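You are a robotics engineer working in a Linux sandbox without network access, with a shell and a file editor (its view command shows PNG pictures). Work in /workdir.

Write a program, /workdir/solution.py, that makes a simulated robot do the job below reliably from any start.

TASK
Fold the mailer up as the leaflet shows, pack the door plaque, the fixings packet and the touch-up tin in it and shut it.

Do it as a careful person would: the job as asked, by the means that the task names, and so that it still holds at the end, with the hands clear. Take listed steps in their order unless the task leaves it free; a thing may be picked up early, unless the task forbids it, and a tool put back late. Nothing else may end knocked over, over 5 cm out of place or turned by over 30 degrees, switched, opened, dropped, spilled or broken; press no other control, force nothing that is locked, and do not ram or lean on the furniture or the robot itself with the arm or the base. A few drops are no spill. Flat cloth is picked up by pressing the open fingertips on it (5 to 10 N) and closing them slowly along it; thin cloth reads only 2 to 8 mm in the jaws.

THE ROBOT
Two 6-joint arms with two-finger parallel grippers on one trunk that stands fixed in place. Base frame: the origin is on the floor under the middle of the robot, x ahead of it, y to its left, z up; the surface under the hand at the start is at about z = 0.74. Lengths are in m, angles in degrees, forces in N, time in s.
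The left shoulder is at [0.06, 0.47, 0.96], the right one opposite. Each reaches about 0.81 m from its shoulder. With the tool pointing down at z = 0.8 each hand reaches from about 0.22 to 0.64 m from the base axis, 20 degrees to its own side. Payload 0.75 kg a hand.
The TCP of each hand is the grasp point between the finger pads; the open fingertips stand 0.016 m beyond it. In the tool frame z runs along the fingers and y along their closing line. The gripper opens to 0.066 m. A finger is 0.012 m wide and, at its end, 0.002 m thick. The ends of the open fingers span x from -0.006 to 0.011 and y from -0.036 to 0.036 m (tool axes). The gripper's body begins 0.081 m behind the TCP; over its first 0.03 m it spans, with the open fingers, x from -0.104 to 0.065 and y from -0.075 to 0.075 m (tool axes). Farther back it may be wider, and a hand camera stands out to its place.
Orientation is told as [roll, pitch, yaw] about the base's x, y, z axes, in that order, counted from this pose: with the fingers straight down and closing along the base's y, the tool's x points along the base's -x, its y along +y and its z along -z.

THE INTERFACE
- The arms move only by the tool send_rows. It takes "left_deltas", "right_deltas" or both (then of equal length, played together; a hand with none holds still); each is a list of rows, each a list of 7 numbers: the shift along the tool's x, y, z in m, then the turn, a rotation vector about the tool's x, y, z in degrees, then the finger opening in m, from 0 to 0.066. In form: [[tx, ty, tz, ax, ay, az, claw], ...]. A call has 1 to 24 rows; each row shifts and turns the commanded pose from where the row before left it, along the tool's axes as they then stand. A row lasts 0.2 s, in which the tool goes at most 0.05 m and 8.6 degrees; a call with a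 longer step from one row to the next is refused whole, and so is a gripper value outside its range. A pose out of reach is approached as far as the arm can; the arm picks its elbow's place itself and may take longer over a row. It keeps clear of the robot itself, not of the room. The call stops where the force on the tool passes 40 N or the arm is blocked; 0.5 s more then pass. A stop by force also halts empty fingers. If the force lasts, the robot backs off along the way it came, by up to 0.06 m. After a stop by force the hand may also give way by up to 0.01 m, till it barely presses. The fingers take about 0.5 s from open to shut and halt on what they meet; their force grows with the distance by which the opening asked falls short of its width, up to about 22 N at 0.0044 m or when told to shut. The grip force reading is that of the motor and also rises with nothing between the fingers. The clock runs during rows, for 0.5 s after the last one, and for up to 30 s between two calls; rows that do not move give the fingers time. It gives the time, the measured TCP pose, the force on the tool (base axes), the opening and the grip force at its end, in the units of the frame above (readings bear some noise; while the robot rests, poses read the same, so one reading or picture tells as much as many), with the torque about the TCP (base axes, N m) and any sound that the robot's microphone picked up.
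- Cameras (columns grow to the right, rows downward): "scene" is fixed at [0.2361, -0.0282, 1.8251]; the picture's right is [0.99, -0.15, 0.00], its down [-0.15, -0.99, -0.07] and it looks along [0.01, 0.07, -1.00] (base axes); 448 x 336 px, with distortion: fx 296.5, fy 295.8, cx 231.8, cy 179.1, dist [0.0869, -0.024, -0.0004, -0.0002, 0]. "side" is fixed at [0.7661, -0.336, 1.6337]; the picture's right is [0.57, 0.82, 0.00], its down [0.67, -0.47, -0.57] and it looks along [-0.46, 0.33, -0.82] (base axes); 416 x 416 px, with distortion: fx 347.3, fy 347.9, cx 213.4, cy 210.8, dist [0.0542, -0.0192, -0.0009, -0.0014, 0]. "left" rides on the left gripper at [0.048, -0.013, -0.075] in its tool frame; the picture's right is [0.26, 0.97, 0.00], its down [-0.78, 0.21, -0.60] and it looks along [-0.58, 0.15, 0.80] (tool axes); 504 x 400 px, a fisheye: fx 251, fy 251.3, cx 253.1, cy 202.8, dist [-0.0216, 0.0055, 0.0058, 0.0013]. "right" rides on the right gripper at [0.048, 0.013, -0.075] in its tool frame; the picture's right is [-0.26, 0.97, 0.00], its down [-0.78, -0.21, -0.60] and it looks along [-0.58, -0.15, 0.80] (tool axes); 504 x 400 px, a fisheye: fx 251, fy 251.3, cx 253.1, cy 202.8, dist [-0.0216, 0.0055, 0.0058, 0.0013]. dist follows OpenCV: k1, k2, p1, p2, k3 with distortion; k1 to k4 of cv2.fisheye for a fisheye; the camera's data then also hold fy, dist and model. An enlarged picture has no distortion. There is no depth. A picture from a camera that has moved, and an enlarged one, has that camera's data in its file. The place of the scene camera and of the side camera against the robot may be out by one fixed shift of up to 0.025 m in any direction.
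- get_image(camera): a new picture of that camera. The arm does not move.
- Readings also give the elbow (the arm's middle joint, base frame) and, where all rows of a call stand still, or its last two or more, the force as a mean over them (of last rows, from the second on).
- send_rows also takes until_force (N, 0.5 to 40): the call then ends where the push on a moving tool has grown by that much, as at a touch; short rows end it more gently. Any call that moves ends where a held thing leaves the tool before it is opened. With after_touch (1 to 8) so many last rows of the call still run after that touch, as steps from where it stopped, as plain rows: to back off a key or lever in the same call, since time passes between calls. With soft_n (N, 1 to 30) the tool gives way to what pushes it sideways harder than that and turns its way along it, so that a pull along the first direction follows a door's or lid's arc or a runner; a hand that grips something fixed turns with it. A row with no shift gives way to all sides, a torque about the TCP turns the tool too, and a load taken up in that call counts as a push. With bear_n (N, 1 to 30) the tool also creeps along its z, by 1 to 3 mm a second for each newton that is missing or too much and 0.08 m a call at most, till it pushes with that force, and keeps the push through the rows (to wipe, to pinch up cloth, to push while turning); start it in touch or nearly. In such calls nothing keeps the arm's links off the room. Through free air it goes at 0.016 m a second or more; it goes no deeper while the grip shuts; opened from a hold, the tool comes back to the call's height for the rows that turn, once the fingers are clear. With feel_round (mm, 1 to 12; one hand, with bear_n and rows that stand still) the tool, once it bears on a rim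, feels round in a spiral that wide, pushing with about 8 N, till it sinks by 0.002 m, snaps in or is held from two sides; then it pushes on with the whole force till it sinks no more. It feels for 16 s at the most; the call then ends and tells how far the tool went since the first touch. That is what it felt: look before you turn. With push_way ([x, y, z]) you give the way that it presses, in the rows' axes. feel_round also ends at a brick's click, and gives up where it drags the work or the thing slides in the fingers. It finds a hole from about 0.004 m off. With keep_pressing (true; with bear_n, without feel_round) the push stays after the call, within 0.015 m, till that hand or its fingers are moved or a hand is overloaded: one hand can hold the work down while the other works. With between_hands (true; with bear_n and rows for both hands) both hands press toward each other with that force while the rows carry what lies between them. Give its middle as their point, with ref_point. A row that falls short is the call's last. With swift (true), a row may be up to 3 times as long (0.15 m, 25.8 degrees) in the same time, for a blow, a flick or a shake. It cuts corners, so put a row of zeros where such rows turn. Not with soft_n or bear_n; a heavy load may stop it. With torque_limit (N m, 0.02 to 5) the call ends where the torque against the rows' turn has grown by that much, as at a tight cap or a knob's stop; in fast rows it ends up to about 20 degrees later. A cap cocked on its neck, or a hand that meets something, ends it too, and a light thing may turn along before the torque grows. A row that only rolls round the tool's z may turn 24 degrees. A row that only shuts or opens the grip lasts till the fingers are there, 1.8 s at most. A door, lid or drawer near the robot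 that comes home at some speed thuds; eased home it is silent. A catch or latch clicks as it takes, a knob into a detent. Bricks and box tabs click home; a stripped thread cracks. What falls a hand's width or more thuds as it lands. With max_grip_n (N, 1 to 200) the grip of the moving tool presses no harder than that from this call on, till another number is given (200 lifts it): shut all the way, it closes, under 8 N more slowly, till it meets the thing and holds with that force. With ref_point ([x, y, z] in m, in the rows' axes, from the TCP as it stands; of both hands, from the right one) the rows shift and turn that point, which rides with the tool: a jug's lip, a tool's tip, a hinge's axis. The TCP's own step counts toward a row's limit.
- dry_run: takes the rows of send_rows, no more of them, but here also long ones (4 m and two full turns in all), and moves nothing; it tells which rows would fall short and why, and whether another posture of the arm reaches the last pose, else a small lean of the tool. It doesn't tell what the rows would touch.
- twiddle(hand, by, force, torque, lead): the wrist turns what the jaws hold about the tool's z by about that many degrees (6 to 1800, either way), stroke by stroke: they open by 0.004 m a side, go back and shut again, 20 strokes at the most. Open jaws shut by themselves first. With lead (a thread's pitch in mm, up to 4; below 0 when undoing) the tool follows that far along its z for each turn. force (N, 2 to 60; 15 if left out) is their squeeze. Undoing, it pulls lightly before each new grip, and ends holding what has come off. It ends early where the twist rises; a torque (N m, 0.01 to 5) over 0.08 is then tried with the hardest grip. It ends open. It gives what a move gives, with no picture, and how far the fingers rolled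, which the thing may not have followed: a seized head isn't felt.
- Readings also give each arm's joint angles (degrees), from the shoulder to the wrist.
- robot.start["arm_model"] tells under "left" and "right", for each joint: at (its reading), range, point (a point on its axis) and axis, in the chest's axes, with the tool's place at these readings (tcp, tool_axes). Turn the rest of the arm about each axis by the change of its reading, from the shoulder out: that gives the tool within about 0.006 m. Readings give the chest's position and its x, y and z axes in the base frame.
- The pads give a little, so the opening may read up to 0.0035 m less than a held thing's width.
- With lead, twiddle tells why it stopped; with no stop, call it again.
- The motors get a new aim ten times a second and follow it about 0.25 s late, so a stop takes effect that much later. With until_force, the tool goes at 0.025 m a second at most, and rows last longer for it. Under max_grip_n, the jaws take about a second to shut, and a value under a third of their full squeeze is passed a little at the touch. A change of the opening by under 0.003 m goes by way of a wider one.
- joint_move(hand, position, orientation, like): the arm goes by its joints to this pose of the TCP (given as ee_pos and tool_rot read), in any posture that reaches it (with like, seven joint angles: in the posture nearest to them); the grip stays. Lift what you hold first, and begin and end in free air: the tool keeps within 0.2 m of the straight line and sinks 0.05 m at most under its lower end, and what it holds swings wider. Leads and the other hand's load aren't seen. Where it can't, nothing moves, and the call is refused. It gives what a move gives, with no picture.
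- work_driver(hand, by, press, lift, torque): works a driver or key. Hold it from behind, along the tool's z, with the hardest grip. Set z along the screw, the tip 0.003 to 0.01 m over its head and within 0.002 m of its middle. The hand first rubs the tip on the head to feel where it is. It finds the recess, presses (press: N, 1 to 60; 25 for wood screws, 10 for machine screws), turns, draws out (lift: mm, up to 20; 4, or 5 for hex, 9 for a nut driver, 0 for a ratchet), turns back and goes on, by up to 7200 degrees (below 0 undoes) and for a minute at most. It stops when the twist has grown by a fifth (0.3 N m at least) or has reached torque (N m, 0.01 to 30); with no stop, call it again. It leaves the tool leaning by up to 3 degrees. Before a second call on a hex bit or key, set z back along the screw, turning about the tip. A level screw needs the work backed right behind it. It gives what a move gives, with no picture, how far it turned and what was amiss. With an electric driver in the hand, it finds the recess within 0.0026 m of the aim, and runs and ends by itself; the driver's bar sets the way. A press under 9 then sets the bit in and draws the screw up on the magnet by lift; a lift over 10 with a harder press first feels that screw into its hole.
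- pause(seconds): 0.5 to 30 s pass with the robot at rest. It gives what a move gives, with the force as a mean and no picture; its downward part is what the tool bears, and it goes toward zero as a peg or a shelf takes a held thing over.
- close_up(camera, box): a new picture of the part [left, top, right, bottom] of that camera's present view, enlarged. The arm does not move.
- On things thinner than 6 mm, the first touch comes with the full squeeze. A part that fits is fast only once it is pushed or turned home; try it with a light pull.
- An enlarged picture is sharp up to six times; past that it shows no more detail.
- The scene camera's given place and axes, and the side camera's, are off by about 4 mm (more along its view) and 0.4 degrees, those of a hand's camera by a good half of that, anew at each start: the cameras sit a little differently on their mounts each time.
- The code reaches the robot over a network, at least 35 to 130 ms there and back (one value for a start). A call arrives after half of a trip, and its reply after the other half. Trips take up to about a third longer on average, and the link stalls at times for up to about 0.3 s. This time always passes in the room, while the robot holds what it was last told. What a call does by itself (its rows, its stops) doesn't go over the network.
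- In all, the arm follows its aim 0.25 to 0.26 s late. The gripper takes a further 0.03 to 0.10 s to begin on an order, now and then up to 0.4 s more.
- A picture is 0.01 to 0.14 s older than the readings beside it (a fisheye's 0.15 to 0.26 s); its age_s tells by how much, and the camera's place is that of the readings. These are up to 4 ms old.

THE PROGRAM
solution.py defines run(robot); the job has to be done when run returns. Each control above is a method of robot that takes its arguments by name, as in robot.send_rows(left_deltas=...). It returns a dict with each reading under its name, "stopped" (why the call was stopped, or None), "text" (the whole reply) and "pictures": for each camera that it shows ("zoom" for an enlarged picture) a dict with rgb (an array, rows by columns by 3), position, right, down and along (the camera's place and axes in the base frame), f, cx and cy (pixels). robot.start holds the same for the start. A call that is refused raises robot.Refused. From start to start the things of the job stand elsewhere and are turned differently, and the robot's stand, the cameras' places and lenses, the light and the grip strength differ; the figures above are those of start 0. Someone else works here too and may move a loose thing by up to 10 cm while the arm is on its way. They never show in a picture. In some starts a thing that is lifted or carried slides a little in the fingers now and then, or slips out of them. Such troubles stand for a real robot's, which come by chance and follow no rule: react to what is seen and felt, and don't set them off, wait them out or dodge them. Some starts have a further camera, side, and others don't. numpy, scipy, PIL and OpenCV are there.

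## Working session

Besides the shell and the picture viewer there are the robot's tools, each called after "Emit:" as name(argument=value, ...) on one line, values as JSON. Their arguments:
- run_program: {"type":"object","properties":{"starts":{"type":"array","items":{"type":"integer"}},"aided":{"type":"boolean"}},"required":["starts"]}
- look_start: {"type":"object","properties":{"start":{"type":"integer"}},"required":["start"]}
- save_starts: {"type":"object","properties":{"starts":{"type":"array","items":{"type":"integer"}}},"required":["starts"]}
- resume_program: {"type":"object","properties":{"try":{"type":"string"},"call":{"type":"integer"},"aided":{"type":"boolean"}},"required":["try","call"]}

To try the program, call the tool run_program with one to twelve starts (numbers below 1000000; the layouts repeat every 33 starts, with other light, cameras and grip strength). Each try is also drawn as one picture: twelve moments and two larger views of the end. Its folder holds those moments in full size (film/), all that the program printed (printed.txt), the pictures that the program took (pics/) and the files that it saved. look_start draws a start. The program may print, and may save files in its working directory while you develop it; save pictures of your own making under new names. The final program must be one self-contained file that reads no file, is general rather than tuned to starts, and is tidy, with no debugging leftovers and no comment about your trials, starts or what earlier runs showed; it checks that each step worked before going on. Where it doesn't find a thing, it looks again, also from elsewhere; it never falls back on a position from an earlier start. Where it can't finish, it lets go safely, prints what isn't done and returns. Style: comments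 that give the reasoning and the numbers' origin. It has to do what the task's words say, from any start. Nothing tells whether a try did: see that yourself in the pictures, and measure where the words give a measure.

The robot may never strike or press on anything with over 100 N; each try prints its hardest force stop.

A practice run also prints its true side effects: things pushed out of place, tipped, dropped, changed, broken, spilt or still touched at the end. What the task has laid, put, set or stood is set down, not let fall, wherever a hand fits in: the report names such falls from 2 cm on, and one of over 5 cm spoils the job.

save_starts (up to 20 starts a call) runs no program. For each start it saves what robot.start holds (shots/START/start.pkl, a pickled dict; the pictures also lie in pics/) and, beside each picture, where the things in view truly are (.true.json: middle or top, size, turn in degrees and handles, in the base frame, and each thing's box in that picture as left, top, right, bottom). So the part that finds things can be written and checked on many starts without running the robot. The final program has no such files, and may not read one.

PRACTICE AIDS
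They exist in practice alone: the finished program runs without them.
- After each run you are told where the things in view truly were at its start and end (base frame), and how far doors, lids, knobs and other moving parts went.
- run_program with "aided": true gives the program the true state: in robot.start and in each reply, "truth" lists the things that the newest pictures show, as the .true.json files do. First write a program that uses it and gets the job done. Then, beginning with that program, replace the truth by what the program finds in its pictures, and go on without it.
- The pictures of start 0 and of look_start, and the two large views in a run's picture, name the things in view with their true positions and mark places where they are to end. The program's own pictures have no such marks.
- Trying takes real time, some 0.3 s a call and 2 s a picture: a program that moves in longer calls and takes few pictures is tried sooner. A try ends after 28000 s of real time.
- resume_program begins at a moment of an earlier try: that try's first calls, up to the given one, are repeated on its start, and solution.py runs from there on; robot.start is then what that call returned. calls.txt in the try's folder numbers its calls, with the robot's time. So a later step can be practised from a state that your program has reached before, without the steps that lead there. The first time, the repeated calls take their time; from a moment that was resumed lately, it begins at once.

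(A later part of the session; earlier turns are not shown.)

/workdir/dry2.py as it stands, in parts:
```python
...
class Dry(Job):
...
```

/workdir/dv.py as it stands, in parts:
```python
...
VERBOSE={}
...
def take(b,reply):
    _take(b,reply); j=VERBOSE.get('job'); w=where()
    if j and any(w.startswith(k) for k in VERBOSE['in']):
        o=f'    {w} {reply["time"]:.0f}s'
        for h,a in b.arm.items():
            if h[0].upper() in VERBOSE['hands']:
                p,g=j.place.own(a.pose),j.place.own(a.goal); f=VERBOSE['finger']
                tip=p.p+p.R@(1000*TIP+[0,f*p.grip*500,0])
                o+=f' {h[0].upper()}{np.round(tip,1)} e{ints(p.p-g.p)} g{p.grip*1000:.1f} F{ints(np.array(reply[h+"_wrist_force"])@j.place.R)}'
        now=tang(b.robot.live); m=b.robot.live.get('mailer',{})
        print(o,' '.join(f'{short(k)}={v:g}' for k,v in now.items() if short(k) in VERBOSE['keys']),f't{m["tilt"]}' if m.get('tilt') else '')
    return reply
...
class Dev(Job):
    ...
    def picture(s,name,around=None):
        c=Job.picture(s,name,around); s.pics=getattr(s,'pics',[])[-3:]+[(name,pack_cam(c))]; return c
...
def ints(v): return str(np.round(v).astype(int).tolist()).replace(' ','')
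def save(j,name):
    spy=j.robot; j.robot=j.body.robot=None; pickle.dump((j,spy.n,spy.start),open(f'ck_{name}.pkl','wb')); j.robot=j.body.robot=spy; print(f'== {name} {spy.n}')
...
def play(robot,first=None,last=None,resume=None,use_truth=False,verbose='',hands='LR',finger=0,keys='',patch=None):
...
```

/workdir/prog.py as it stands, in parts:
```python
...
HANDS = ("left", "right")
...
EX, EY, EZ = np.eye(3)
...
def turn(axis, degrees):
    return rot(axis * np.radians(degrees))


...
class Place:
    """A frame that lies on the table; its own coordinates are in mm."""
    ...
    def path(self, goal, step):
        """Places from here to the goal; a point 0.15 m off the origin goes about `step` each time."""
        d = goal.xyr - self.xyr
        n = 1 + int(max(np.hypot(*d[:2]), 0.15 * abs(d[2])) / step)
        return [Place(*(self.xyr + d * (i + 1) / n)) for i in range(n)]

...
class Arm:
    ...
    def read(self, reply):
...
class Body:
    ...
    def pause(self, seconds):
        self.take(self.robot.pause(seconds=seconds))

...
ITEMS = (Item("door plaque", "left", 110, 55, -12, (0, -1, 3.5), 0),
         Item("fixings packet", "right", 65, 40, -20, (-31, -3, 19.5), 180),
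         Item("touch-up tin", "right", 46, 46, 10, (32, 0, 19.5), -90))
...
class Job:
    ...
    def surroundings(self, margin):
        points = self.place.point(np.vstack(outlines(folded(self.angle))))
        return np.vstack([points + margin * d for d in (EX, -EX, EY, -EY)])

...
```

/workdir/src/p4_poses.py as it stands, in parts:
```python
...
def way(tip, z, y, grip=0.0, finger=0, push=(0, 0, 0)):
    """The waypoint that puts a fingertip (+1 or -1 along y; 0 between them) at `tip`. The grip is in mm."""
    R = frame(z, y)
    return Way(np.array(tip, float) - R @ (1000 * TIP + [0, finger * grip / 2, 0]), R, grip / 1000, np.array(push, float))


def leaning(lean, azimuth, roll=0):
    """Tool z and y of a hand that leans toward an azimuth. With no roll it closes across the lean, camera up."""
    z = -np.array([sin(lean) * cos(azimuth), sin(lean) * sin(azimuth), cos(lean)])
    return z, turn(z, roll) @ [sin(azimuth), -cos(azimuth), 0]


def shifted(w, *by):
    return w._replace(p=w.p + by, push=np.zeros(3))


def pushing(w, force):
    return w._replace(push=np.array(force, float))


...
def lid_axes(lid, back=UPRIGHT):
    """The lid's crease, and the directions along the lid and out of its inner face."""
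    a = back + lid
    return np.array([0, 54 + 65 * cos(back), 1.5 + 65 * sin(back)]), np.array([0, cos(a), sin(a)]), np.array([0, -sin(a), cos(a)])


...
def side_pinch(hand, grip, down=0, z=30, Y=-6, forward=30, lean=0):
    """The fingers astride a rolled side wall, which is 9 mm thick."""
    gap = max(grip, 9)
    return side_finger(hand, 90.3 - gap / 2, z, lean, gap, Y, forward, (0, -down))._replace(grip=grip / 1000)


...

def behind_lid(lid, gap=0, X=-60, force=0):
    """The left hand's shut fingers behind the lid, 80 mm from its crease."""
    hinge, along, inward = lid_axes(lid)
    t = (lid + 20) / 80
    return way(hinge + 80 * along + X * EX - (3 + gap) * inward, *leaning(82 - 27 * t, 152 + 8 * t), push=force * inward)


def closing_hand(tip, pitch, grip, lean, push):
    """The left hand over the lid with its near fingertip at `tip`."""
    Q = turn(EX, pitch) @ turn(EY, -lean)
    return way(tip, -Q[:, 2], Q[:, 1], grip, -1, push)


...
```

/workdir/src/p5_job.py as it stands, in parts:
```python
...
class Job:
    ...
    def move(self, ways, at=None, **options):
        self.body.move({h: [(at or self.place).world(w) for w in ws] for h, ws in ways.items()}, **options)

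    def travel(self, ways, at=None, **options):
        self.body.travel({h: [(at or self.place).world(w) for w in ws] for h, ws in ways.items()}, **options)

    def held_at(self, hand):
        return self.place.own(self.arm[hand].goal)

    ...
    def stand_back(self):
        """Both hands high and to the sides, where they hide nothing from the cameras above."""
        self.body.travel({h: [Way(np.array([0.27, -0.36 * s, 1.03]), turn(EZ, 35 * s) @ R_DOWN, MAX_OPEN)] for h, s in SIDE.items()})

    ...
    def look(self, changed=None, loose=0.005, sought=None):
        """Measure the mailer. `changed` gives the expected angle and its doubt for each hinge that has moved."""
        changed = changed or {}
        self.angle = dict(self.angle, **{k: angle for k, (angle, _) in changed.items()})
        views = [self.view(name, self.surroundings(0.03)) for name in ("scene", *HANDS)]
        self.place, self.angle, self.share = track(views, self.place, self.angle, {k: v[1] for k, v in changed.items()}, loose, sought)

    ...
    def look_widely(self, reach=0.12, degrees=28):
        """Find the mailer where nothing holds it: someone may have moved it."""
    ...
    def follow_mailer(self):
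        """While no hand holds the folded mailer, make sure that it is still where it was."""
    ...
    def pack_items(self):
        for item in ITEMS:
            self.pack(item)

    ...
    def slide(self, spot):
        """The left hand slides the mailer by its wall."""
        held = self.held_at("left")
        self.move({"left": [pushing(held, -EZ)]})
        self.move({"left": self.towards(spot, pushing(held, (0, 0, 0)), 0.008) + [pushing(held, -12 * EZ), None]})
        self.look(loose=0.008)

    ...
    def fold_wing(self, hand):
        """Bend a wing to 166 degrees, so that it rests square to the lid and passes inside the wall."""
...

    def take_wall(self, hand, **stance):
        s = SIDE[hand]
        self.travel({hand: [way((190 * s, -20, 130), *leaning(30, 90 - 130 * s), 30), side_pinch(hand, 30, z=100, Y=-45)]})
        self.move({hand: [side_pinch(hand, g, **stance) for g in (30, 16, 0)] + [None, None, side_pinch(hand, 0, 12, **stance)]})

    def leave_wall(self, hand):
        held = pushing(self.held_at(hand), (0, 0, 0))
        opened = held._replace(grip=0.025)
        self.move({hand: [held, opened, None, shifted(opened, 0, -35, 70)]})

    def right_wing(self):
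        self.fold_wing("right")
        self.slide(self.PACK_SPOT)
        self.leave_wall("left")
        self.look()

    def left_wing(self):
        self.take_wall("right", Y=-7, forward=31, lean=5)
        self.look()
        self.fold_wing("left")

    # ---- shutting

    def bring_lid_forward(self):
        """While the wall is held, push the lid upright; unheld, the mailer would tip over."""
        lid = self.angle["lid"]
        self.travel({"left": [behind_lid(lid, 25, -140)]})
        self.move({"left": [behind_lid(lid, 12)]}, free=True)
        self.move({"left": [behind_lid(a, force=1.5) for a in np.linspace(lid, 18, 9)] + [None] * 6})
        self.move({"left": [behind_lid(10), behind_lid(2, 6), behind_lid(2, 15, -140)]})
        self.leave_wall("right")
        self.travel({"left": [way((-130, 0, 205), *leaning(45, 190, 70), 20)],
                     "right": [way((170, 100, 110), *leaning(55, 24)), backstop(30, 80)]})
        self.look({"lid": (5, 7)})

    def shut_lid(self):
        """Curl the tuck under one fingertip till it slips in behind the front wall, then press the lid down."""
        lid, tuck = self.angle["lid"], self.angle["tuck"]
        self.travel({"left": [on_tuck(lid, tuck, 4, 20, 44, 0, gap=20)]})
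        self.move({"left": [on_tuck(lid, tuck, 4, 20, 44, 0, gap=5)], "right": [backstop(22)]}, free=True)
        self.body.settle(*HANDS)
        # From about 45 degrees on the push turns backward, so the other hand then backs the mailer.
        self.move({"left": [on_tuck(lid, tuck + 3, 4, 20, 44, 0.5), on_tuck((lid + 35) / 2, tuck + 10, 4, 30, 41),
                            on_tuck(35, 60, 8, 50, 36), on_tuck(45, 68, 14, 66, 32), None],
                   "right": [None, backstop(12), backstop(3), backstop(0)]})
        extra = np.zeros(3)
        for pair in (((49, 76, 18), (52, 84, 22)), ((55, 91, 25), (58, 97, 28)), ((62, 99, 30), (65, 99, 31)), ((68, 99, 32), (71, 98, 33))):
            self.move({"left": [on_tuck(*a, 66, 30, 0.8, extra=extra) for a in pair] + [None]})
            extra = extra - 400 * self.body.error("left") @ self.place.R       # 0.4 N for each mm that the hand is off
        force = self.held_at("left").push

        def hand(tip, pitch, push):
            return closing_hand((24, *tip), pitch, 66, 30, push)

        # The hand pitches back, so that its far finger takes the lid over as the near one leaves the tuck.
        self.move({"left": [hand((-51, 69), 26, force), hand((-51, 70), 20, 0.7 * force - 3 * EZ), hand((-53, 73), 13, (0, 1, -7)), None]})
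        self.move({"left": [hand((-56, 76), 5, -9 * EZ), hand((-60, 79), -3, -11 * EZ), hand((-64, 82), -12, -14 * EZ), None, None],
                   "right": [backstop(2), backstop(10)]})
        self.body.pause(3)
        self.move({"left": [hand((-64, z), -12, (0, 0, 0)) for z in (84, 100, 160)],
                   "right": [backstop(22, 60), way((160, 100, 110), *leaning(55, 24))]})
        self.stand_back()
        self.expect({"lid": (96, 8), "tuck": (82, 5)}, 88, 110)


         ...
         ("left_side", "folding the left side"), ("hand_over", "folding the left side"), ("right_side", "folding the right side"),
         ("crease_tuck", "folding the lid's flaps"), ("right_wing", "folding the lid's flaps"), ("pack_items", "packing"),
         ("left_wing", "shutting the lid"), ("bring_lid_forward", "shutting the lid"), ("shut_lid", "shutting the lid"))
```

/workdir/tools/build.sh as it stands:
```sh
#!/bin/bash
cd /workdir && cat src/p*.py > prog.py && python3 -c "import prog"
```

View /workdir/view/a.png

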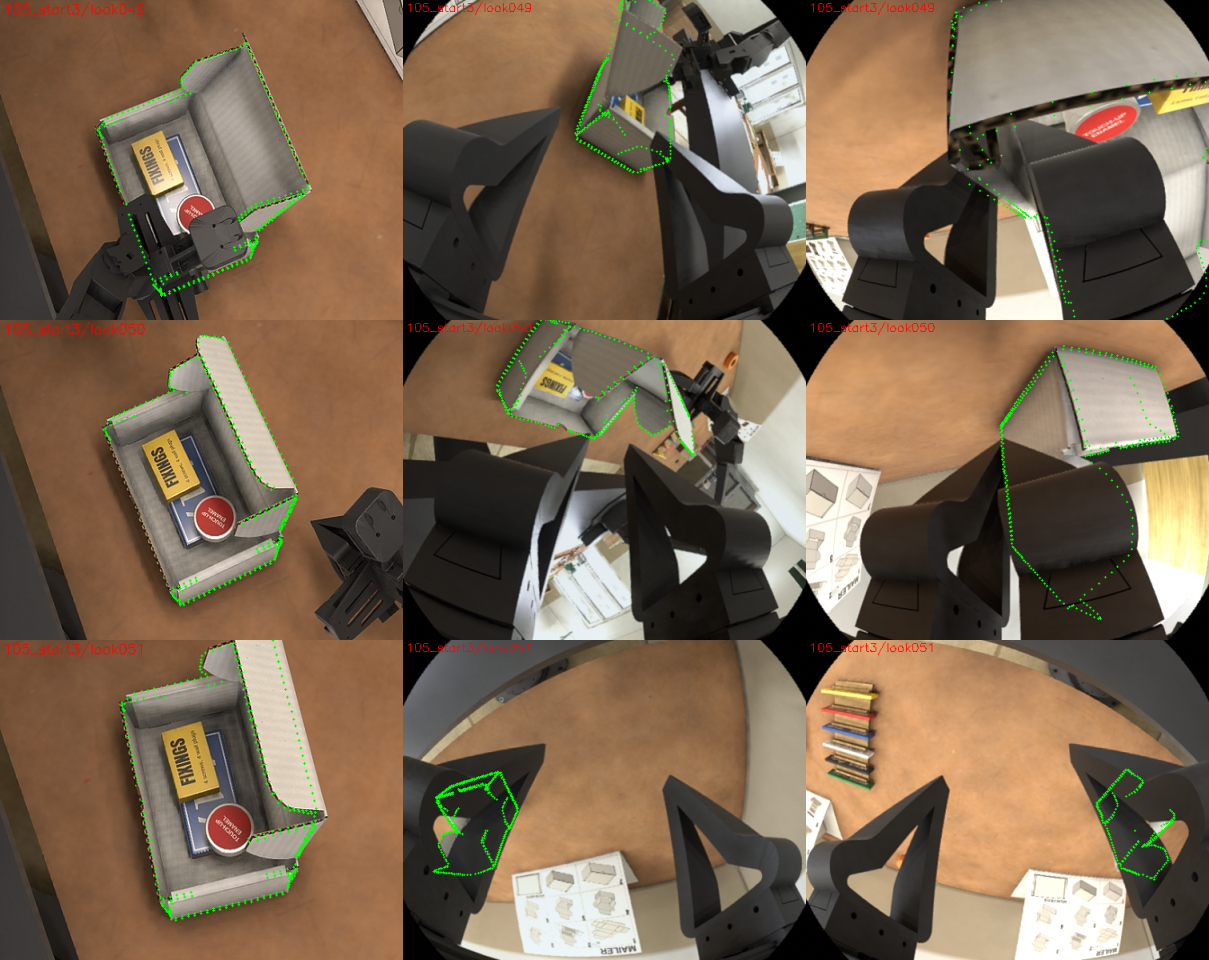

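```bash
cd /workdir; grep "== " runs/105_start3/log.txt | tail -8 | tr '\n' ' '; python3 - <<'E'
def sub(path,pairs):
    s=open(path).read()
    for a,b in pairs:
        assert s.count(a)==1,(path,a,s.count(a))
        s=s.replace(a,b)
    open(path,'w').write(s)
s=open('src/p4_poses.py').read()
a=s.index('def behind_lid('); b=s.index('def closing_hand(')
s=s[:a]+'''def over_tuck(lid, tuck, r, gap=0, force=0):
    """The left hand astride the tuck, its far fingertip r along the tuck's outer face."""
    (hinge, along, _), (_, onward, inward) = lid_axes(lid), lid_axes(lid + tuck)
    Q = turn(EX, 4) @ turn(EY, -44)
    tip = hinge + 104.7 * along + r * onward - (2 + gap) * inward + 3 * EZ
    return way(tip, -Q[:, 2], Q[:, 1], 46, 1, force * inward)


'''+s[b:]
open('src/p4_poses.py','w').write(s)
s=open('src/p5_job.py').read()
a=s.index('    def bring_lid_forward('); b=s.index('    def shut_lid(')
s=s[:a]+'''    def bring_lid_forward(self):
        """Sweep the lid forward by its tuck. The finger slides down meanwhile, which keeps the mailer on its feet."""
        lid, tuck = self.angle["lid"], self.angle["tuck"]
        first = over_tuck(lid, tuck, 46, 12)
        self.travel({"left": [way((-170, 20, 250), *leaning(44, 185), 46), shifted(first, -35, 0, 40)]})
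        self.move({"left": [first]}, free=True)
        self.move({"left": [over_tuck(lid + (50 - lid) * t, tuck + 10 * min(3 * t, 1), 46 - 22 * t, force=1.5) for t in np.linspace(0, 1, 13)]
                   + [None] * 6})
        self.move({"left": [over_tuck(a, tuck, 30, gap) for a, gap in ((42, 0), (30, 4), (20, 14))]})
        self.look({"lid": (22, 7)}, loose=0.01, sought="lid")

'''+s[b:]
open('src/p5_job.py','w').write(s)
E
tools/build.sh; cat > /tmp/e3.py <<'E'
import sys; sys.path.insert(0,'/workdir')
from dry2 import *
j=Dry(); j.thr=-99; j.stand_back(); j.place=Place(.345,0,-np.pi/2); j.body.error=lambda h:np.zeros(3)
j.angle={'back':84,'front':84,'lid':-22,'tuck':45}
for h in HANDS: j.angle.update({f'{h} {k}':v for k,v in (('outer',90),('top',80),('inner',100),('wing',92),('back ear',90),('front ear',90))})
j.thr=12; j.card=True; j.bring_lid_forward(); j.card=False; j.shut_lid()
E
python3 /tmp/e3.py
cat > solution.py <<'E'
import sys; sys.path.insert(0,"/workdir")
from dv import *
def P(self):
    self.leave_wall('right'); self.travel({"right": [way((200, -20, 160), *leaning(30, -20))]}); self.look()
    VERBOSE['in']=['']
    mv=self.move
    def slow(ways,**k):
        n=max(map(len,ways.values()))
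        for i in range(0,n,3): mv({h:w[i:i+3] or [None] for h,w in ways.items()},**k)
    self.move=slow
    self.bring_lid_forward()
    self.move=mv; save(self,'bring_lid_forward')
def run(robot): play(robot,first='left_wing',resume='105_start3',hands='L',finger=1,keys='lid tuck Lw Rw',patch=P)
E
```

```text
== hand_over 193 == right_side 238 == crease_tuck 253 == right_wing 272 == pack_items 334 == left_wing 349 == bring_lid_forward 361 == shut_lid 379 bring_lid_forward:1641 n=17 Lforce=10@16
bring_lid_forward:1642 n=3 Lforce=10@2
bring_lid_forward:1643 n=19 Ltuck=0@1 Lforce=8@0
shut_lid:1651 n=2 Lforce=12@1
shut_lid:1652 n=18 Rforce=6@17
shut_lid:1655 n=6 Rforce=6@0
shut_lid:1660 n=3 Lstand=6@1
shut_lid:1668 n=6 Lstand=10@0 Lwrist=10@1 Lforce=11@2
shut_lid:1669 n=8 Lforce=6@5 Rforce=7@3
shut_lid:1672 n=13 Rforce=9@2 Lforce=9@0
stand_back:1108 n=16 Lforce=12@0
```

Emit:
resume_program(try="105_start3", call=349, aided=true)

```text
start 3: the program ran to its end; ended at 597 s after 19 calls; force stops 0; side effects: mailer flap is still touched; picture: runs/106_start3/film.png
truly, at the start (base frame, m): mailer middle [0.31, -0.024, 0.741], turned -67.0 degrees; door plaque middle [0.455, 0.358, 0.748], turned -46.0 degrees; mailer inside top [0.313, -0.023, 0.743], turned -67.0 degrees; fixings packet middle [0.566, -0.276, 0.748], turned -33.0 degrees; touch-up tin middle [0.415, -0.314, 0.748], turned -36.0 degrees; mailer right inner wall middle [0.387, -0.206, 0.741], turned to 0.0 degrees (shut 90.0, open 0.0); mailer right wall top middle [0.373, -0.173, 0.741], turned to 0.0 degrees (shut 90.0, open 0.0); mailer right outer wall middle [0.359, -0.14, 0.741], turned to -0.0 degrees (shut 90.0, open 0.0); mailer right front ear middle [0.276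, -0.162, 0.741], turned to -0.0 degrees (shut 90.0, open 0.0); mailer right back ear middle [0.432, -0.096, 0.741], turned to 0.0 degrees (shut 90.0, open 0.0); mailer left outer wall middle [0.261, 0.092, 0.741], turned to -0.0 degrees (shut 90.0, open 0.0); mailer front wall middle [0.23, -0.058, 0.741], turned to 0.0 degrees (shut 90.0, open 0.0); mailer left wall top middle [0.247, 0.125, 0.741], turned to 0.0 degrees (shut 90.0, open 0.0); mailer right lid wing middle [0.509, -0.055, 0.741], turned to 0.0 degrees (shut 90.0, open 0.0); mailer left back ear middle [0.344, 0.114, 0.741], turned to 0.0 degrees (shut 90.0, open 0.0); mailer back wall middle [0.39, 0.009, 0.741], turned to -0.0 degrees (shut 90.0, open 0.0)
truly, at the end (base frame, m): mailer middle [0.354, -0.005, 0.741], turned -89.0 degrees; door plaque middle [0.355, 0.003, 0.751], turned -90.0 degrees; mailer inside top [0.358, -0.005, 0.743], turned -89.0 degrees; fixings packet middle [0.345, 0.029, 0.767], turned 93.0 degrees; touch-up tin middle [0.367, -0.039, 0.767], turned 124.0 degrees; mailer tuck flap middle [0.407, -0.005, 0.929], turned to 55.7 degrees (shut 90.0, open 0.0); mailer lid middle [0.423, -0.004, 0.858], turned to 0.5 degrees (shut 90.0, open 0.0); mailer left lid wing middle [0.398, 0.077, 0.861], turned to 91.1 degrees (shut 90.0, open 0.0); mailer right lid wing middle [0.4, -0.086, 0.861], turned to 92.6 degrees (shut 90.0, open 0.0); mailer left wall top middle [0.353, 0.085, 0.807], turned to 77.8 degrees (shut 90.0, open 0.0); mailer right wall top middle [0.355, -0.096, 0.807], turned to 78.3 degrees (shut 90.0, open 0.0); mailer front wall middle [0.296, -0.006, 0.773], turned to 82.8 degrees (shut 90.0, open 0.0); mailer back wall middle [0.412, -0.005, 0.774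], turned to 82.5 degrees (shut 90.0, open 0.0); mailer left inner wall middle [0.353, 0.081, 0.776], turned to 101.4 degrees (shut 90.0, open 0.0); mailer left front ear middle [0.319, 0.084, 0.775], turned to 89.4 degrees (shut 90.0, open 0.0); mailer left outer wall middle [0.353, 0.088, 0.774], turned to 89.6 degrees (shut 90.0, open 0.0)
truly, parts that move: mailer right inner wall turns from 90 (shut) to 0 (open) degrees: 0 at the start, -0.1 to 104.2 on the way, 101 at the end; mailer right wall top turns from 90 (shut) to 0 (open) degrees: 0 at the start, 0 to 84 on the way, 78.3 at the end; mailer right outer wall turns from 90 (shut) to 0 (open) degrees: -0 at the start, -0 to 90.5 on the way, 89.6 at the end; mailer right front ear turns from 90 (shut) to 0 (open) degrees: -0 at the start, -34.6 to 164.3 on the way, 89.4 at the end; mailer right back ear turns from 90 (shut) to 0 (open) degrees: 0 at the start, 0 to 158 on the way, 89.4 at the end; mailer left outer wall turns from 90 (shut) to 0 (open) degrees: -0 at the start, -0.1 to 90.4 on the way, 89.6 at the end; mailer front wall turns from 90 (shut) to 0 (open) degrees: 0 at the start, 0 to 150.6 on the way, 82.8 at the end; mailer left wall top turns from 90 (shut) to 0 (open) degrees: 0 at the start, 0 to 79.6 on the way, 77.8 at the end
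#50  575s moved[-11,5,1] err[-0.1 -1.2  0.3] Lfe=89(+6) sh0.64
    bring_lid_forward:1641 581s L[-175.5   40.8  185. ] e[-129,-42,-49] g46.2 F[5,14,-2] Lw=91.1 Rw=92.6 tuck=44.9 
    bring_lid_forward:1641 586s L[-34.8 104.3 240.6] e[0,-4,-9] g46.2 F[-11,-13,-2] tuck=44.9 Lw=91.1 lid=-21.9 Rw=92.6 
    bring_lid_forward:1642 587s L[  2.8 104.5 203.8] e[3,-4,-6] g46.2 F[-14,-12,0] tuck=44.9 lid=-21.9 Lw=91.1 Rw=92.6 
    bring_lid_forward:1643 588s L[  1.4  63.6 210.4] e[1,-3,5] g46.3 F[13,14,-1] tuck=55.7 lid=-10.1 Lw=91.1 Rw=92.6 
    bring_lid_forward:1643 589s L[ -0.   25.1 200.5] e[0,-2,5] g46.3 F[13,13,-1] tuck=69.3 lid=0.9 Lw=91.1 Rw=92.6 
    bring_lid_forward:1643 591s L[ -1.7  -5.6 182.5] e[-2,-1,5] g46.2 F[13,10,-1] tuck=77.5 lid=13 Lw=91.1 Rw=92.6 
    bring_lid_forward:1643 592s L[ -3.7 -32.1 144.3] e[-3,-3,-7] g46.2 F[0,0,4] tuck=56.1 Lw=91.1 lid=0.8 Rw=92.6 
    bring_lid_forward:1643 593s L[ -3.9 -38.  134.7] e[-4,-2,-7] g46.2 F[3,3,5] tuck=56 Lw=91.1 lid=0.8 Rw=92.6 
    bring_lid_forward:1643 594s L[ -4.1 -38.3 134.1] e[-4,-2,-8] g46.2 F[2,2,5] tuck=56 Lw=91.1 lid=0.8 Rw=92.6 
    bring_lid_forward:1643 595s L[ -4.3 -38.4 134.2] e[-4,-3,-8] g46.2 F[1,2,4] tuck=56 Lw=91.1 lid=0.8 Rw=92.6 
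    bring_lid_forward:1645 597s L[ -2.7  17.8 195.6] e[-3,0,-4] g46.2 F[-12,-9,-1] tuck=55.8 lid=0.7 Lw=91.1 Rw=92.6 
#51 bring_lid_forward:1646 597s moved[0,1,0] err[ 0.7 -0.8  0.2] tuck=56(-11) lid=0(+3) Lfe=89(+6) sh0.47
== bring_lid_forward 368
```

```bash
cd /workdir; python3 - <<'E'
s=open('src/p4_poses.py').read()
a=s.index('def over_tuck('); b=s.index('def closing_hand(')
s=s[:a]+'''def over_lid(lid, radius):
    """The left hand astride the tuck, its far fingertip in the lid's plane and `radius` from the lid's crease."""
    (hinge, along, _), Q = lid_axes(lid), turn(EX, 4) @ turn(EY, -44)
    return way(hinge + radius * along + 3 * EZ, -Q[:, 2], Q[:, 1], 60, 1)


'''+s[b:]
open('src/p4_poses.py','w').write(s)
s=open('src/p5_job.py').read()
a=s.index('    def bring_lid_forward('); b=s.index('    def shut_lid(')
s=s[:a]+'''    def bring_lid_forward(self):
        """Sweep the lid forward by the root of its tuck, whose slope turns the push downward, so the mailer stays put."""
        lid = self.angle["lid"]
        first = over_lid(lid + 3, 134)
        self.travel({"left": [way((-170, 20, 250), *leaning(44, 185), 60), shifted(first, -35, 0, 55)]})
        self.move({"left": [first]}, free=True)
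        self.move({"left": [over_lid(a, np.interp(a - lid, [8, 32], [134, 112])) for a in np.linspace(lid + 6, 58, 20)] + [None] * 8})
        self.move({"left": [over_lid(a, radius) for a, radius in ((46, 114), (34, 120), (24, 132), (24, 175))]})
        self.look({"lid": (22, 7)}, loose=0.01, sought="lid")

'''+s[b:]
open('src/p5_job.py','w').write(s)
E
tools/build.sh; python3 /tmp/e3.py | head -5; sed -i "s/for i in range(0,n,3): mv({h:w\[i:i+3\]/for i in range(0,n,4): mv({h:w[i:i+4]/; s/keys='lid tuck Lw Rw'/keys='lid tuck'/" solution.py
python3 - <<'E'
s=open('/workdir/dv.py').read()
s=s.replace('''f't{m["tilt"]}' if m.get('tilt') else '')''','''f't{m["tilt"]}' if m.get('tilt') else '',(ints(np.array(m['centre'][:2])*1000)+str(m['yaw'])) if m else '')''')
open('/workdir/dv.py','w').write(s)
E
```

```text
bring_lid_forward:1639 n=17 Lforce=11@16
bring_lid_forward:1640 n=3 Lforce=11@2
bring_lid_forward:1641 n=28 Ltuck=0@2 Lforce=9@0
shut_lid:1649 n=18 Rforce=6@17
shut_lid:1652 n=6 Rforce=6@0
```

Emit:
resume_program(try="105_start3", call=349, aided=true)

```text
start 3: the program ran to its end; ended at 599 s after 19 calls; force stops 0; side effects: none; picture: runs/107_start3/film.png
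truly, at the start (base frame, m): mailer middle [0.31, -0.024, 0.741], turned -67.0 degrees; door plaque middle [0.455, 0.358, 0.748], turned -46.0 degrees; mailer inside top [0.313, -0.023, 0.743], turned -67.0 degrees; fixings packet middle [0.566, -0.276, 0.748], turned -33.0 degrees; touch-up tin middle [0.415, -0.314, 0.748], turned -36.0 degrees; mailer right inner wall middle [0.387, -0.206, 0.741], turned to 0.0 degrees (shut 90.0, open 0.0); mailer right wall top middle [0.373, -0.173, 0.741], turned to 0.0 degrees (shut 90.0, open 0.0); mailer right outer wall middle [0.359, -0.14, 0.741], turned to -0.0 degrees (shut 90.0, open 0.0); mailer right front ear middle [0.276, -0.162, 0.741], turned to -0.0 degrees (shut 90.0, open 0.0); mailer right back ear middle [0.432, -0.096, 0.741], turned to 0.0 degrees (shut 90.0, open 0.0); mailer left outer wall middle [0.261, 0.092, 0.741], turned to -0.0 degrees (shut 90.0, open 0.0); mailer front wall middle [0.23, -0.058, 0.741], turned to 0.0 degrees (shut 90.0, open 0.0); mailer left wall top middle [0.247, 0.125, 0.741], turned to 0.0 degrees (shut 90.0, open 0.0); mailer right lid wing middle [0.509, -0.055, 0.741], turned to 0.0 degrees (shut 90.0, open 0.0); mailer left back ear middle [0.344, 0.114, 0.741], turned to 0.0 degrees (shut 90.0, open 0.0); mailer back wall middle [0.39, 0.009, 0.741], turned to -0.0 degrees (shut 90.0, open 0.0)
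truly, at the end (base frame, m): mailer middle [0.354, -0.005, 0.741], turned -89.0 degrees; door plaque middle [0.356, 0.003, 0.751], turned -90.0 degrees; mailer inside top [0.358, -0.005, 0.743], turned -89.0 degrees; fixings packet middle [0.345, 0.029, 0.767], turned 93.0 degrees; touch-up tin middle [0.367, -0.039, 0.767], turned 124.0 degrees; mailer tuck flap middle [0.404, -0.005, 0.929], turned to 56.0 degrees (shut 90.0, open 0.0); mailer lid middle [0.422, -0.004, 0.858], turned to 2.1 degrees (shut 90.0, open 0.0); mailer left lid wing middle [0.397, 0.077, 0.86], turned to 91.1 degrees (shut 90.0, open 0.0); mailer right lid wing middle [0.399, -0.086, 0.86], turned to 92.6 degrees (shut 90.0, open 0.0); mailer right wall top middle [0.355, -0.096, 0.807], turned to 78.3 degrees (shut 90.0, open 0.0); mailer right front ear middle [0.321, -0.096, 0.775], turned to 89.4 degrees (shut 90.0, open 0.0); mailer right outer wall middle [0.355, -0.099, 0.774], turned to 89.6 degrees (shut 90.0, open 0.0); mailer right inner wall middle [0.355, -0.092, 0.776], turned to 101.0 degrees (shut 90.0, open 0.0); mailer right back ear middle [0.39, -0.095, 0.775], turned to 89.4 degrees (shut 90.0, open 0.0); mailer left wall top middle [0.353, 0.085, 0.807], turned to 77.8 degrees (shut 90.0, open 0.0); mailer front wall middle [0.296, -0.006, 0.773], turned to 82.8 degrees (shut 90.0, open 0.0)
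truly, parts that move: mailer right inner wall turns from 90 (shut) to 0 (open) degrees: 0 at the start, 0 to 101.3 on the way, 101 at the end; mailer right wall top turns from 90 (shut) to 0 (open) degrees: 0 at the start, 0 to 79 on the way, 78.3 at the end; mailer right outer wall turns from 90 (shut) to 0 (open) degrees: -0 at the start, -0 to 89.7 on the way, 89.6 at the end; mailer right front ear turns from 90 (shut) to 0 (open) degrees: -0 at the start, -0 to 89.4 on the way, 89.4 at the end; mailer right back ear turns from 90 (shut) to 0 (open) degrees: 0 at the start, 0 to 89.4 on the way, 89.4 at the end; mailer left outer wall turns from 90 (shut) to 0 (open) degrees: -0 at the start, -0 to 89.6 on the way, 89.6 at the end; mailer front wall turns from 90 (shut) to 0 (open) degrees: 0 at the start, 0 to 82.8 on the way, 82.8 at the end; mailer left wall top turns from 90 (shut) to 0 (open) degrees: 0 at the start, 0 to 77.8 on the way, 77.8 at the end
#50  575s moved[-11,5,1] err[ 0.7 -0.6  0.1] Lfe=89(+7) sh0.62
    bring_lid_forward:1639 581s L[-180.3   41.7  179.7] e[-129,-41,-45] g60.3 F[5,14,-2] tuck=44.9  [354,-5]-89.0
    bring_lid_forward:1639 586s L[-34.  113.3 238.9] e[1,-1,-8] g60.3 F[-12,-13,-2] tuck=44.9 lid=-21.9  [354,-5]-89.0
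    bring_lid_forward:1640 587s L[  2.8 109.5 185.8] e[3,-5,-6] g60.3 F[-12,-12,0] tuck=44.9 lid=-21.9  [354,-5]-89.0
    bring_lid_forward:1641 589s L[ -0.1  80.3 201.1] e[0,0,8] g60.4 F[13,14,-2] tuck=55.5 lid=-14.8  [354,-5]-89.0
    bring_lid_forward:1641 590s L[  0.1  49.4 192. ] e[0,1,11] g60.5 F[12,12,0] tuck=74.2 lid=-4.9  [354,-5]-89.0
    bring_lid_forward:1641 592s L[ -0.5  19.6 183.5] e[-1,0,10] g60.2 F[11,11,0] tuck=75 lid=10.5  [354,-5]-89.0
    bring_lid_forward:1641 593s L[ -0.4  -5.7 170. ] e[-1,0,10] g60.2 F[12,10,-2] tuck=79.5 lid=21.7  [354,-5]-89.0
    bring_lid_forward:1641 594s L[ -2.6 -28.1 133.6] e[-2,-1,-5] g60.1 F[2,3,5] tuck=56.4 lid=2.1  [354,-5]-89.0
    bring_lid_forward:1641 596s L[ -2.9 -28.5 132.8] e[-3,-1,-5] g60.1 F[1,3,5] tuck=56 lid=2.1  [354,-5]-89.0
    bring_lid_forward:1641 597s L[ -3.1 -28.7 132.3] e[-3,-1,-6] g60.1 F[0,2,4] tuck=56 lid=2.1  [354,-5]-89.0
    bring_lid_forward:1642 599s L[ -1.5   5.9 245.1] e[-2,-1,9] g60.1 F[-1,-1,-9] tuck=56 lid=2.1  [354,-5]-89.0
#51 bring_lid_forward:1643 599s moved[-1,1,0] err[ 0.4 -0.4  0.1] tuck=56(-9) lid=2(+4) sh0.46
== bring_lid_forward 368
```

```bash
cd /workdir; cat > solution.py <<'E'
import sys; sys.path.insert(0,"/workdir")
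from dv import *
def P(self):
    self.leave_wall('right'); self.travel({"right": [way((200, -20, 160), *leaning(30, -20))]}); self.look()
    lid = self.angle["lid"]
    first = over_lid(lid - 3, 108)
    self.travel({"left": [way((-170, 20, 250), *leaning(44, 185), 60), shifted(first, -35, 0, 75)]})
    self.move({"left": [first]}, free=True)
    VERBOSE['in']=['']
    for a in np.linspace(lid + 2, 58, 14):
        self.move({"left": [over_lid(a, 106)]})
    self.body.pause(1.5)
    self.picture('left'); self.picture('scene',self.surroundings(.05))
    self.move({"left": [over_lid(a, radius) for a, radius in ((46, 112), (34, 120), (24, 132), (24, 175))]})
    self.look({"lid": (22, 7)}, loose=0.01, sought="lid")
    save(self,'bring_lid_forward')
def run(robot): play(robot,first='left_wing',resume='105_start3',hands='L',finger=1,keys='lid tuck back',patch=P)
E
```

```text
(no output)
```

Emit:
resume_program(try="105_start3", call=349, aided=true)

```text
start 3: the program ran to its end; ended at 605 s after 30 calls; force stops 0; side effects: none; picture: runs/108_start3/film.png
truly, at the start (base frame, m): mailer middle [0.31, -0.024, 0.741], turned -67.0 degrees; door plaque middle [0.455, 0.358, 0.748], turned -46.0 degrees; mailer inside top [0.313, -0.023, 0.743], turned -67.0 degrees; fixings packet middle [0.566, -0.276, 0.748], turned -33.0 degrees; touch-up tin middle [0.415, -0.314, 0.748], turned -36.0 degrees; mailer right inner wall middle [0.387, -0.206, 0.741], turned to 0.0 degrees (shut 90.0, open 0.0); mailer right wall top middle [0.373, -0.173, 0.741], turned to 0.0 degrees (shut 90.0, open 0.0); mailer right outer wall middle [0.359, -0.14, 0.741], turned to -0.0 degrees (shut 90.0, open 0.0); mailer right front ear middle [0.276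, -0.162, 0.741], turned to -0.0 degrees (shut 90.0, open 0.0); mailer right back ear middle [0.432, -0.096, 0.741], turned to 0.0 degrees (shut 90.0, open 0.0); mailer left outer wall middle [0.261, 0.092, 0.741], turned to -0.0 degrees (shut 90.0, open 0.0); mailer front wall middle [0.23, -0.058, 0.741], turned to 0.0 degrees (shut 90.0, open 0.0); mailer left wall top middle [0.247, 0.125, 0.741], turned to 0.0 degrees (shut 90.0, open 0.0); mailer right lid wing middle [0.509, -0.055, 0.741], turned to 0.0 degrees (shut 90.0, open 0.0); mailer left back ear middle [0.344, 0.114, 0.741], turned to 0.0 degrees (shut 90.0, open 0.0); mailer back wall middle [0.39, 0.009, 0.741], turned to -0.0 degrees (shut 90.0, open 0.0)
truly, at the end (base frame, m): mailer middle [0.331, -0.003, 0.741], turned -89.0 degrees; door plaque middle [0.333, 0.004, 0.751], turned -89.0 degrees; mailer inside top [0.335, -0.003, 0.743], turned -89.0 degrees; fixings packet middle [0.322, 0.031, 0.767], turned 94.0 degrees; touch-up tin middle [0.344, -0.037, 0.767], turned 125.0 degrees; mailer tuck flap middle [0.337, -0.003, 0.919], turned to 48.5 degrees (shut 90.0, open 0.0); mailer lid middle [0.378, -0.002, 0.856], turned to 24.0 degrees (shut 90.0, open 0.0); mailer right lid wing middle [0.357, -0.084, 0.849], turned to 92.5 degrees (shut 90.0, open 0.0); mailer left lid wing middle [0.354, 0.079, 0.849], turned to 91.0 degrees (shut 90.0, open 0.0); mailer right wall top middle [0.332, -0.094, 0.807], turned to 78.3 degrees (shut 90.0, open 0.0); mailer right outer wall middle [0.333, -0.097, 0.774], turned to 89.6 degrees (shut 90.0, open 0.0); mailer right front ear middle [0.298, -0.094, 0.775], turned to 89.4 degrees (shut 90.0, open 0.0); mailer right inner wall middle [0.332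, -0.09, 0.776], turned to 101.0 degrees (shut 90.0, open 0.0); mailer right back ear middle [0.367, -0.093, 0.775], turned to 89.4 degrees (shut 90.0, open 0.0); mailer left wall top middle [0.329, 0.087, 0.807], turned to 77.8 degrees (shut 90.0, open 0.0); mailer front wall middle [0.273, -0.004, 0.773], turned to 82.8 degrees (shut 90.0, open 0.0)
truly, parts that move: mailer right inner wall turns from 90 (shut) to 0 (open) degrees: 0 at the start, 0 to 101.3 on the way, 101 at the end; mailer right wall top turns from 90 (shut) to 0 (open) degrees: 0 at the start, 0 to 79 on the way, 78.3 at the end; mailer right outer wall turns from 90 (shut) to 0 (open) degrees: -0 at the start, -0 to 89.7 on the way, 89.6 at the end; mailer right front ear turns from 90 (shut) to 0 (open) degrees: -0 at the start, -0 to 89.4 on the way, 89.4 at the end; mailer right back ear turns from 90 (shut) to 0 (open) degrees: 0 at the start, 0 to 89.4 on the way, 89.4 at the end; mailer left outer wall turns from 90 (shut) to 0 (open) degrees: -0 at the start, -0 to 89.6 on the way, 89.6 at the end; mailer front wall turns from 90 (shut) to 0 (open) degrees: 0 at the start, 0 to 82.8 on the way, 82.8 at the end; mailer left wall top turns from 90 (shut) to 0 (open) degrees: 0 at the start, 0 to 77.8 on the way, 77.8 at the end
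#50  575s moved[-11,5,1] err[ 0.1 -1.   0.3] Lfe=89(+6) sh0.68
     588s L[  2.3 105.3 170.9] e[2,-2,6] g60.3 F[13,14,-3] tuck=45.4 lid=-17.9 back=82.5  [353,-6]-90.0
     589s L[  0.7  95.9 175.5] e[1,-1,6] g60.4 F[13,15,-3] tuck=45.8 lid=-13.4 back=82.5  [353,-6]-89.0
     590s L[  1.1  85.7 179.7] e[1,-1,7] g60.4 F[13,15,-2] tuck=46.9 lid=-10.9 back=82.5  [349,-6]-90.0
     591s L[ -0.2  74.5 181.7] e[0,-1,7] g60.4 F[13,15,-3] tuck=48.1 lid=-10.6 back=82.5  [339,-6]-89.0
     591s L[ -0.3  64.2 183.2] e[0,0,8] g60.4 F[12,14,-2] tuck=50.3 lid=-9.2 back=82.5  [333,-6]-89.0
     592s L[ -0.4  52.8 184.4] e[0,-1,9] g60.4 F[13,13,-1] tuck=52.9 lid=-7.3 back=82.5  [327,-6]-89.0
     593s L[ -0.5  42.6 184.9] e[0,0,11] g60.4 F[11,12,-1] tuck=55.5 lid=-2.6 back=82.5  [327,-6]-89.0
     594s L[ -0.3  31.4 184.3] e[0,0,12] g60.4 F[10,12,-1] tuck=59.2 lid=2.6 back=82.5  [327,-6]-89.0
     594s L[ -0.6  20.8 179.7] e[-1,-1,11] g60.4 F[11,12,0] tuck=61.7 lid=10.6 back=82.5  [327,-6]-89.0
     595s L[  0.5  11.1 175.4] e[1,0,12] g60.4 F[12,11,-1] tuck=60.7 lid=18.2 back=82.5  [327,-6]-89.0
     596s L[  0.    2.1 172. ] e[0,0,14] g60.4 F[11,9,0] tuck=59.6 lid=24.1 back=82.5  [327,-6]-89.0
     597s L[  0.5  -4.7 167.5] e[0,2,16] g60.4 F[9,10,1] tuck=56.8 lid=28.4 back=82.5  [325,-6]-89.0
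     598s L[  2.8 -15.7 162.5] e[2,-1,19] g60.2 F[2,2,9] tuck=56.1 lid=35.3 back=82.5  [325,-7]-89.0
     599s L[  2.7 -25.7 142.1] e[2,-5,7] g63.8 F[1,0,10] tuck=46.8 lid=51.9 back=82.5 t4 [324,-6]-89.0
    pause:273 601s L[  2.5 -26.4 141.6] e[2,-6,6] g63.9 F[1,-1,9] tuck=46.1 lid=52.4 back=82.5 t4 [325,-6]-89.0
   >>  602.9 ['stopped in row 5 (left hand): the held thing left the tool; the commanded pose is now the measured one']
     603s L[ -0.4  -5.7 171.1] e[-1,-11,-65] g57.8 F[3,4,3] tuck=48.5 lid=29 back=82.5  [331,-3]-89.0
     604s L[ -0.8   2.9 237.2] e[-1,-4,2] g59.6 F[1,2,-6] tuck=48.5 lid=24  [331,-3]-89.0
#51  604s moved[-2,-22,0] err[-0.9 -0.2  0.2] lid=24(-1) sh0.62
== bring_lid_forward 379
```

```bash
cd /workdir; python3 - <<'E'
def sub(path,pairs):
    s=open(path).read()
    for a,b in pairs:
        assert s.count(a)==1,(path,a,s.count(a))
        s=s.replace(a,b)
    open(path,'w').write(s)
sub('src/p4_poses.py',[('-Q[:, 2], Q[:, 1], 60, 1)','-Q[:, 2], Q[:, 1], 66, 1)'),
('def over_lid(','''def inside_tip(z, force=0):
    """The right hand pins the floor of the folded mailer, with its camera between the wings."""
    Q = turn(EX, 14) @ turn(EY, 10)
    return way((12, -2, z), -Q[:, 2], -Q[:, 0], push=(0, 0, -force))


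def over_lid(''')])
s=open('src/p5_job.py').read()
a=s.index('    def take_wall('); b=s.index('    def shut_lid(')
s=s[:a]+'''    def right_wing(self):
        self.fold_wing("right")
        self.slide(self.PACK_SPOT)
        held = pushing(self.held_at("left"), (0, 0, 0))
        opened = held._replace(grip=0.025)
        self.move({"left": [held, opened, None, shifted(opened, 0, -35, 70), shifted(opened, -100, -35, 90)]})

    def left_wing(self):
        self.travel({"right": [way((190, -30, 150), *leaning(25, -10, 45)), shifted(inside_tip(100), 40, -45, 0)]})
        self.follow_mailer()
        self.move({"right": [shifted(inside_tip(90), 0, -30, 0), inside_tip(40), inside_tip(16)]}, free=True)
        self.move({"right": [inside_tip(6), inside_tip(6, 15), None]}, step=0.003)
        self.look()
        self.fold_wing("left")
        self.move({"right": [inside_tip(8), inside_tip(40), shifted(inside_tip(95), 0, -30, 0), shifted(inside_tip(110), 170, -45, 0)]})
        self.look()

    # ---- shutting

    def bring_lid_forward(self):
        """Sweep the lid forward by the root of its tuck, whose slope turns the push downward."""
        lid = self.angle["lid"]
        first = over_lid(lid - 2, 115)
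        self.travel({"left": [way((-170, 20, 250), *leaning(44, 185), 66), shifted(first, -35, 0, 70)]})
        self.move({"left": [first]}, free=True)
        self.move({"left": [over_lid(a, 111) for a in np.linspace(lid + 2, 60, 18)] + [None] * 8})
        self.move({"left": [over_lid(a, radius) for a, radius in ((46, 114), (34, 122), (24, 135), (24, 175))]})
        self.angle["lid"] = 23
        self.look_widely(0.05, 12)
        self.look({"lid": (23, 7), "tuck": (49, 4)}, sought="lid")

'''+s[b:]
s=s.replace('''("right_wing", "folding the lid's flaps"), ("pack_items", "packing"),
         ("left_wing", "shutting the lid"), ''','''("right_wing", "folding the lid's flaps"),
         ("left_wing", "folding the lid's flaps"), ("pack_items", "packing"), ''')
open('src/p5_job.py','w').write(s)
E
tools/build.sh; cat > /tmp/e3.py <<'E'
import sys; sys.path.insert(0,'/workdir')
from dry2 import *
for x in map(float,sys.argv[1:]):
  print('--',x)
  j=Dry(); j.thr=-99; j.stand_back(); j.place=Place(.365,0,-np.pi/2); j.body.error=lambda h:np.zeros(3); j.PACK_SPOT=(x,0,-90); j.white={'left':0,'right':0}
  j.angle={'back':84,'front':84,'lid':-22,'tuck':45}
  for h in HANDS: j.angle.update({f'{h} {k}':v for k,v in (('outer',90),('top',80),('inner',100),('wing',0),('back ear',90),('front ear',90))})
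  j.travel({'left':[side_pinch('left',0,Y=2,forward=24)]})
  try:
    j.right_wing(); j.thr=6; j.card=True; j.left_wing()
    j.items=dict(zip(ITEMS,[Place(.298,.356,.4),Place(.5,-.358,2.6),Place(.384,-.418,0)])); j.pack_items()
    j.bring_lid_forward(); j.card=False; j.place=Place(x-.025,0,-np.pi/2); j.shut_lid()
  except Trouble as e: print(e)
E
python3 /tmp/e3.py .345 .372
```

```text
-- 0.345
fold_wing:1613 n=27 Llid=0@14 LwingL=0@14
fold_wing:1615 n=10 Llid=0@0 LwingL=0@0
set_down:1320 n=8 Llid=0@6
set_down:1321 n=8 Llid=0@0 Lfront=1@0 Lback=3@0
pack:1381 n=10 LwingL=6@3
set_down:1321 n=7 RinnerR=3@0 RtopR=4@0
bring_lid_forward:1643 n=26 Ltuck=0@1
shut_lid:1661 n=3 Lstand=-7@1
shut_lid:1669 n=6 Lstand=-2@0
-- 0.372
fold_wing:1613 n=27 Llid=0@14 LwingL=0@14
fold_wing:1615 n=10 Llid=0@0 LwingL=0@0
pack:1377 n=12 Lforce=3@11
set_down:1320 n=8 Llid=0@6
set_down:1321 n=8 Llid=0@0 Lfront=1@0 Lback=3@0
pack:1381 n=10 LwingL=6@3
pack:1377 n=12 Rforce=3@11
pack:1377 n=12 Rforce=6@11
set_down:1321 n=7 RinnerR=3@0 RtopR=4@0
bring_lid_forward:1643 n=26 Ltuck=0@1
shut_lid:1653 n=14 Rforce=5@13
shut_lid:1656 n=6 Rforce=5@0
```

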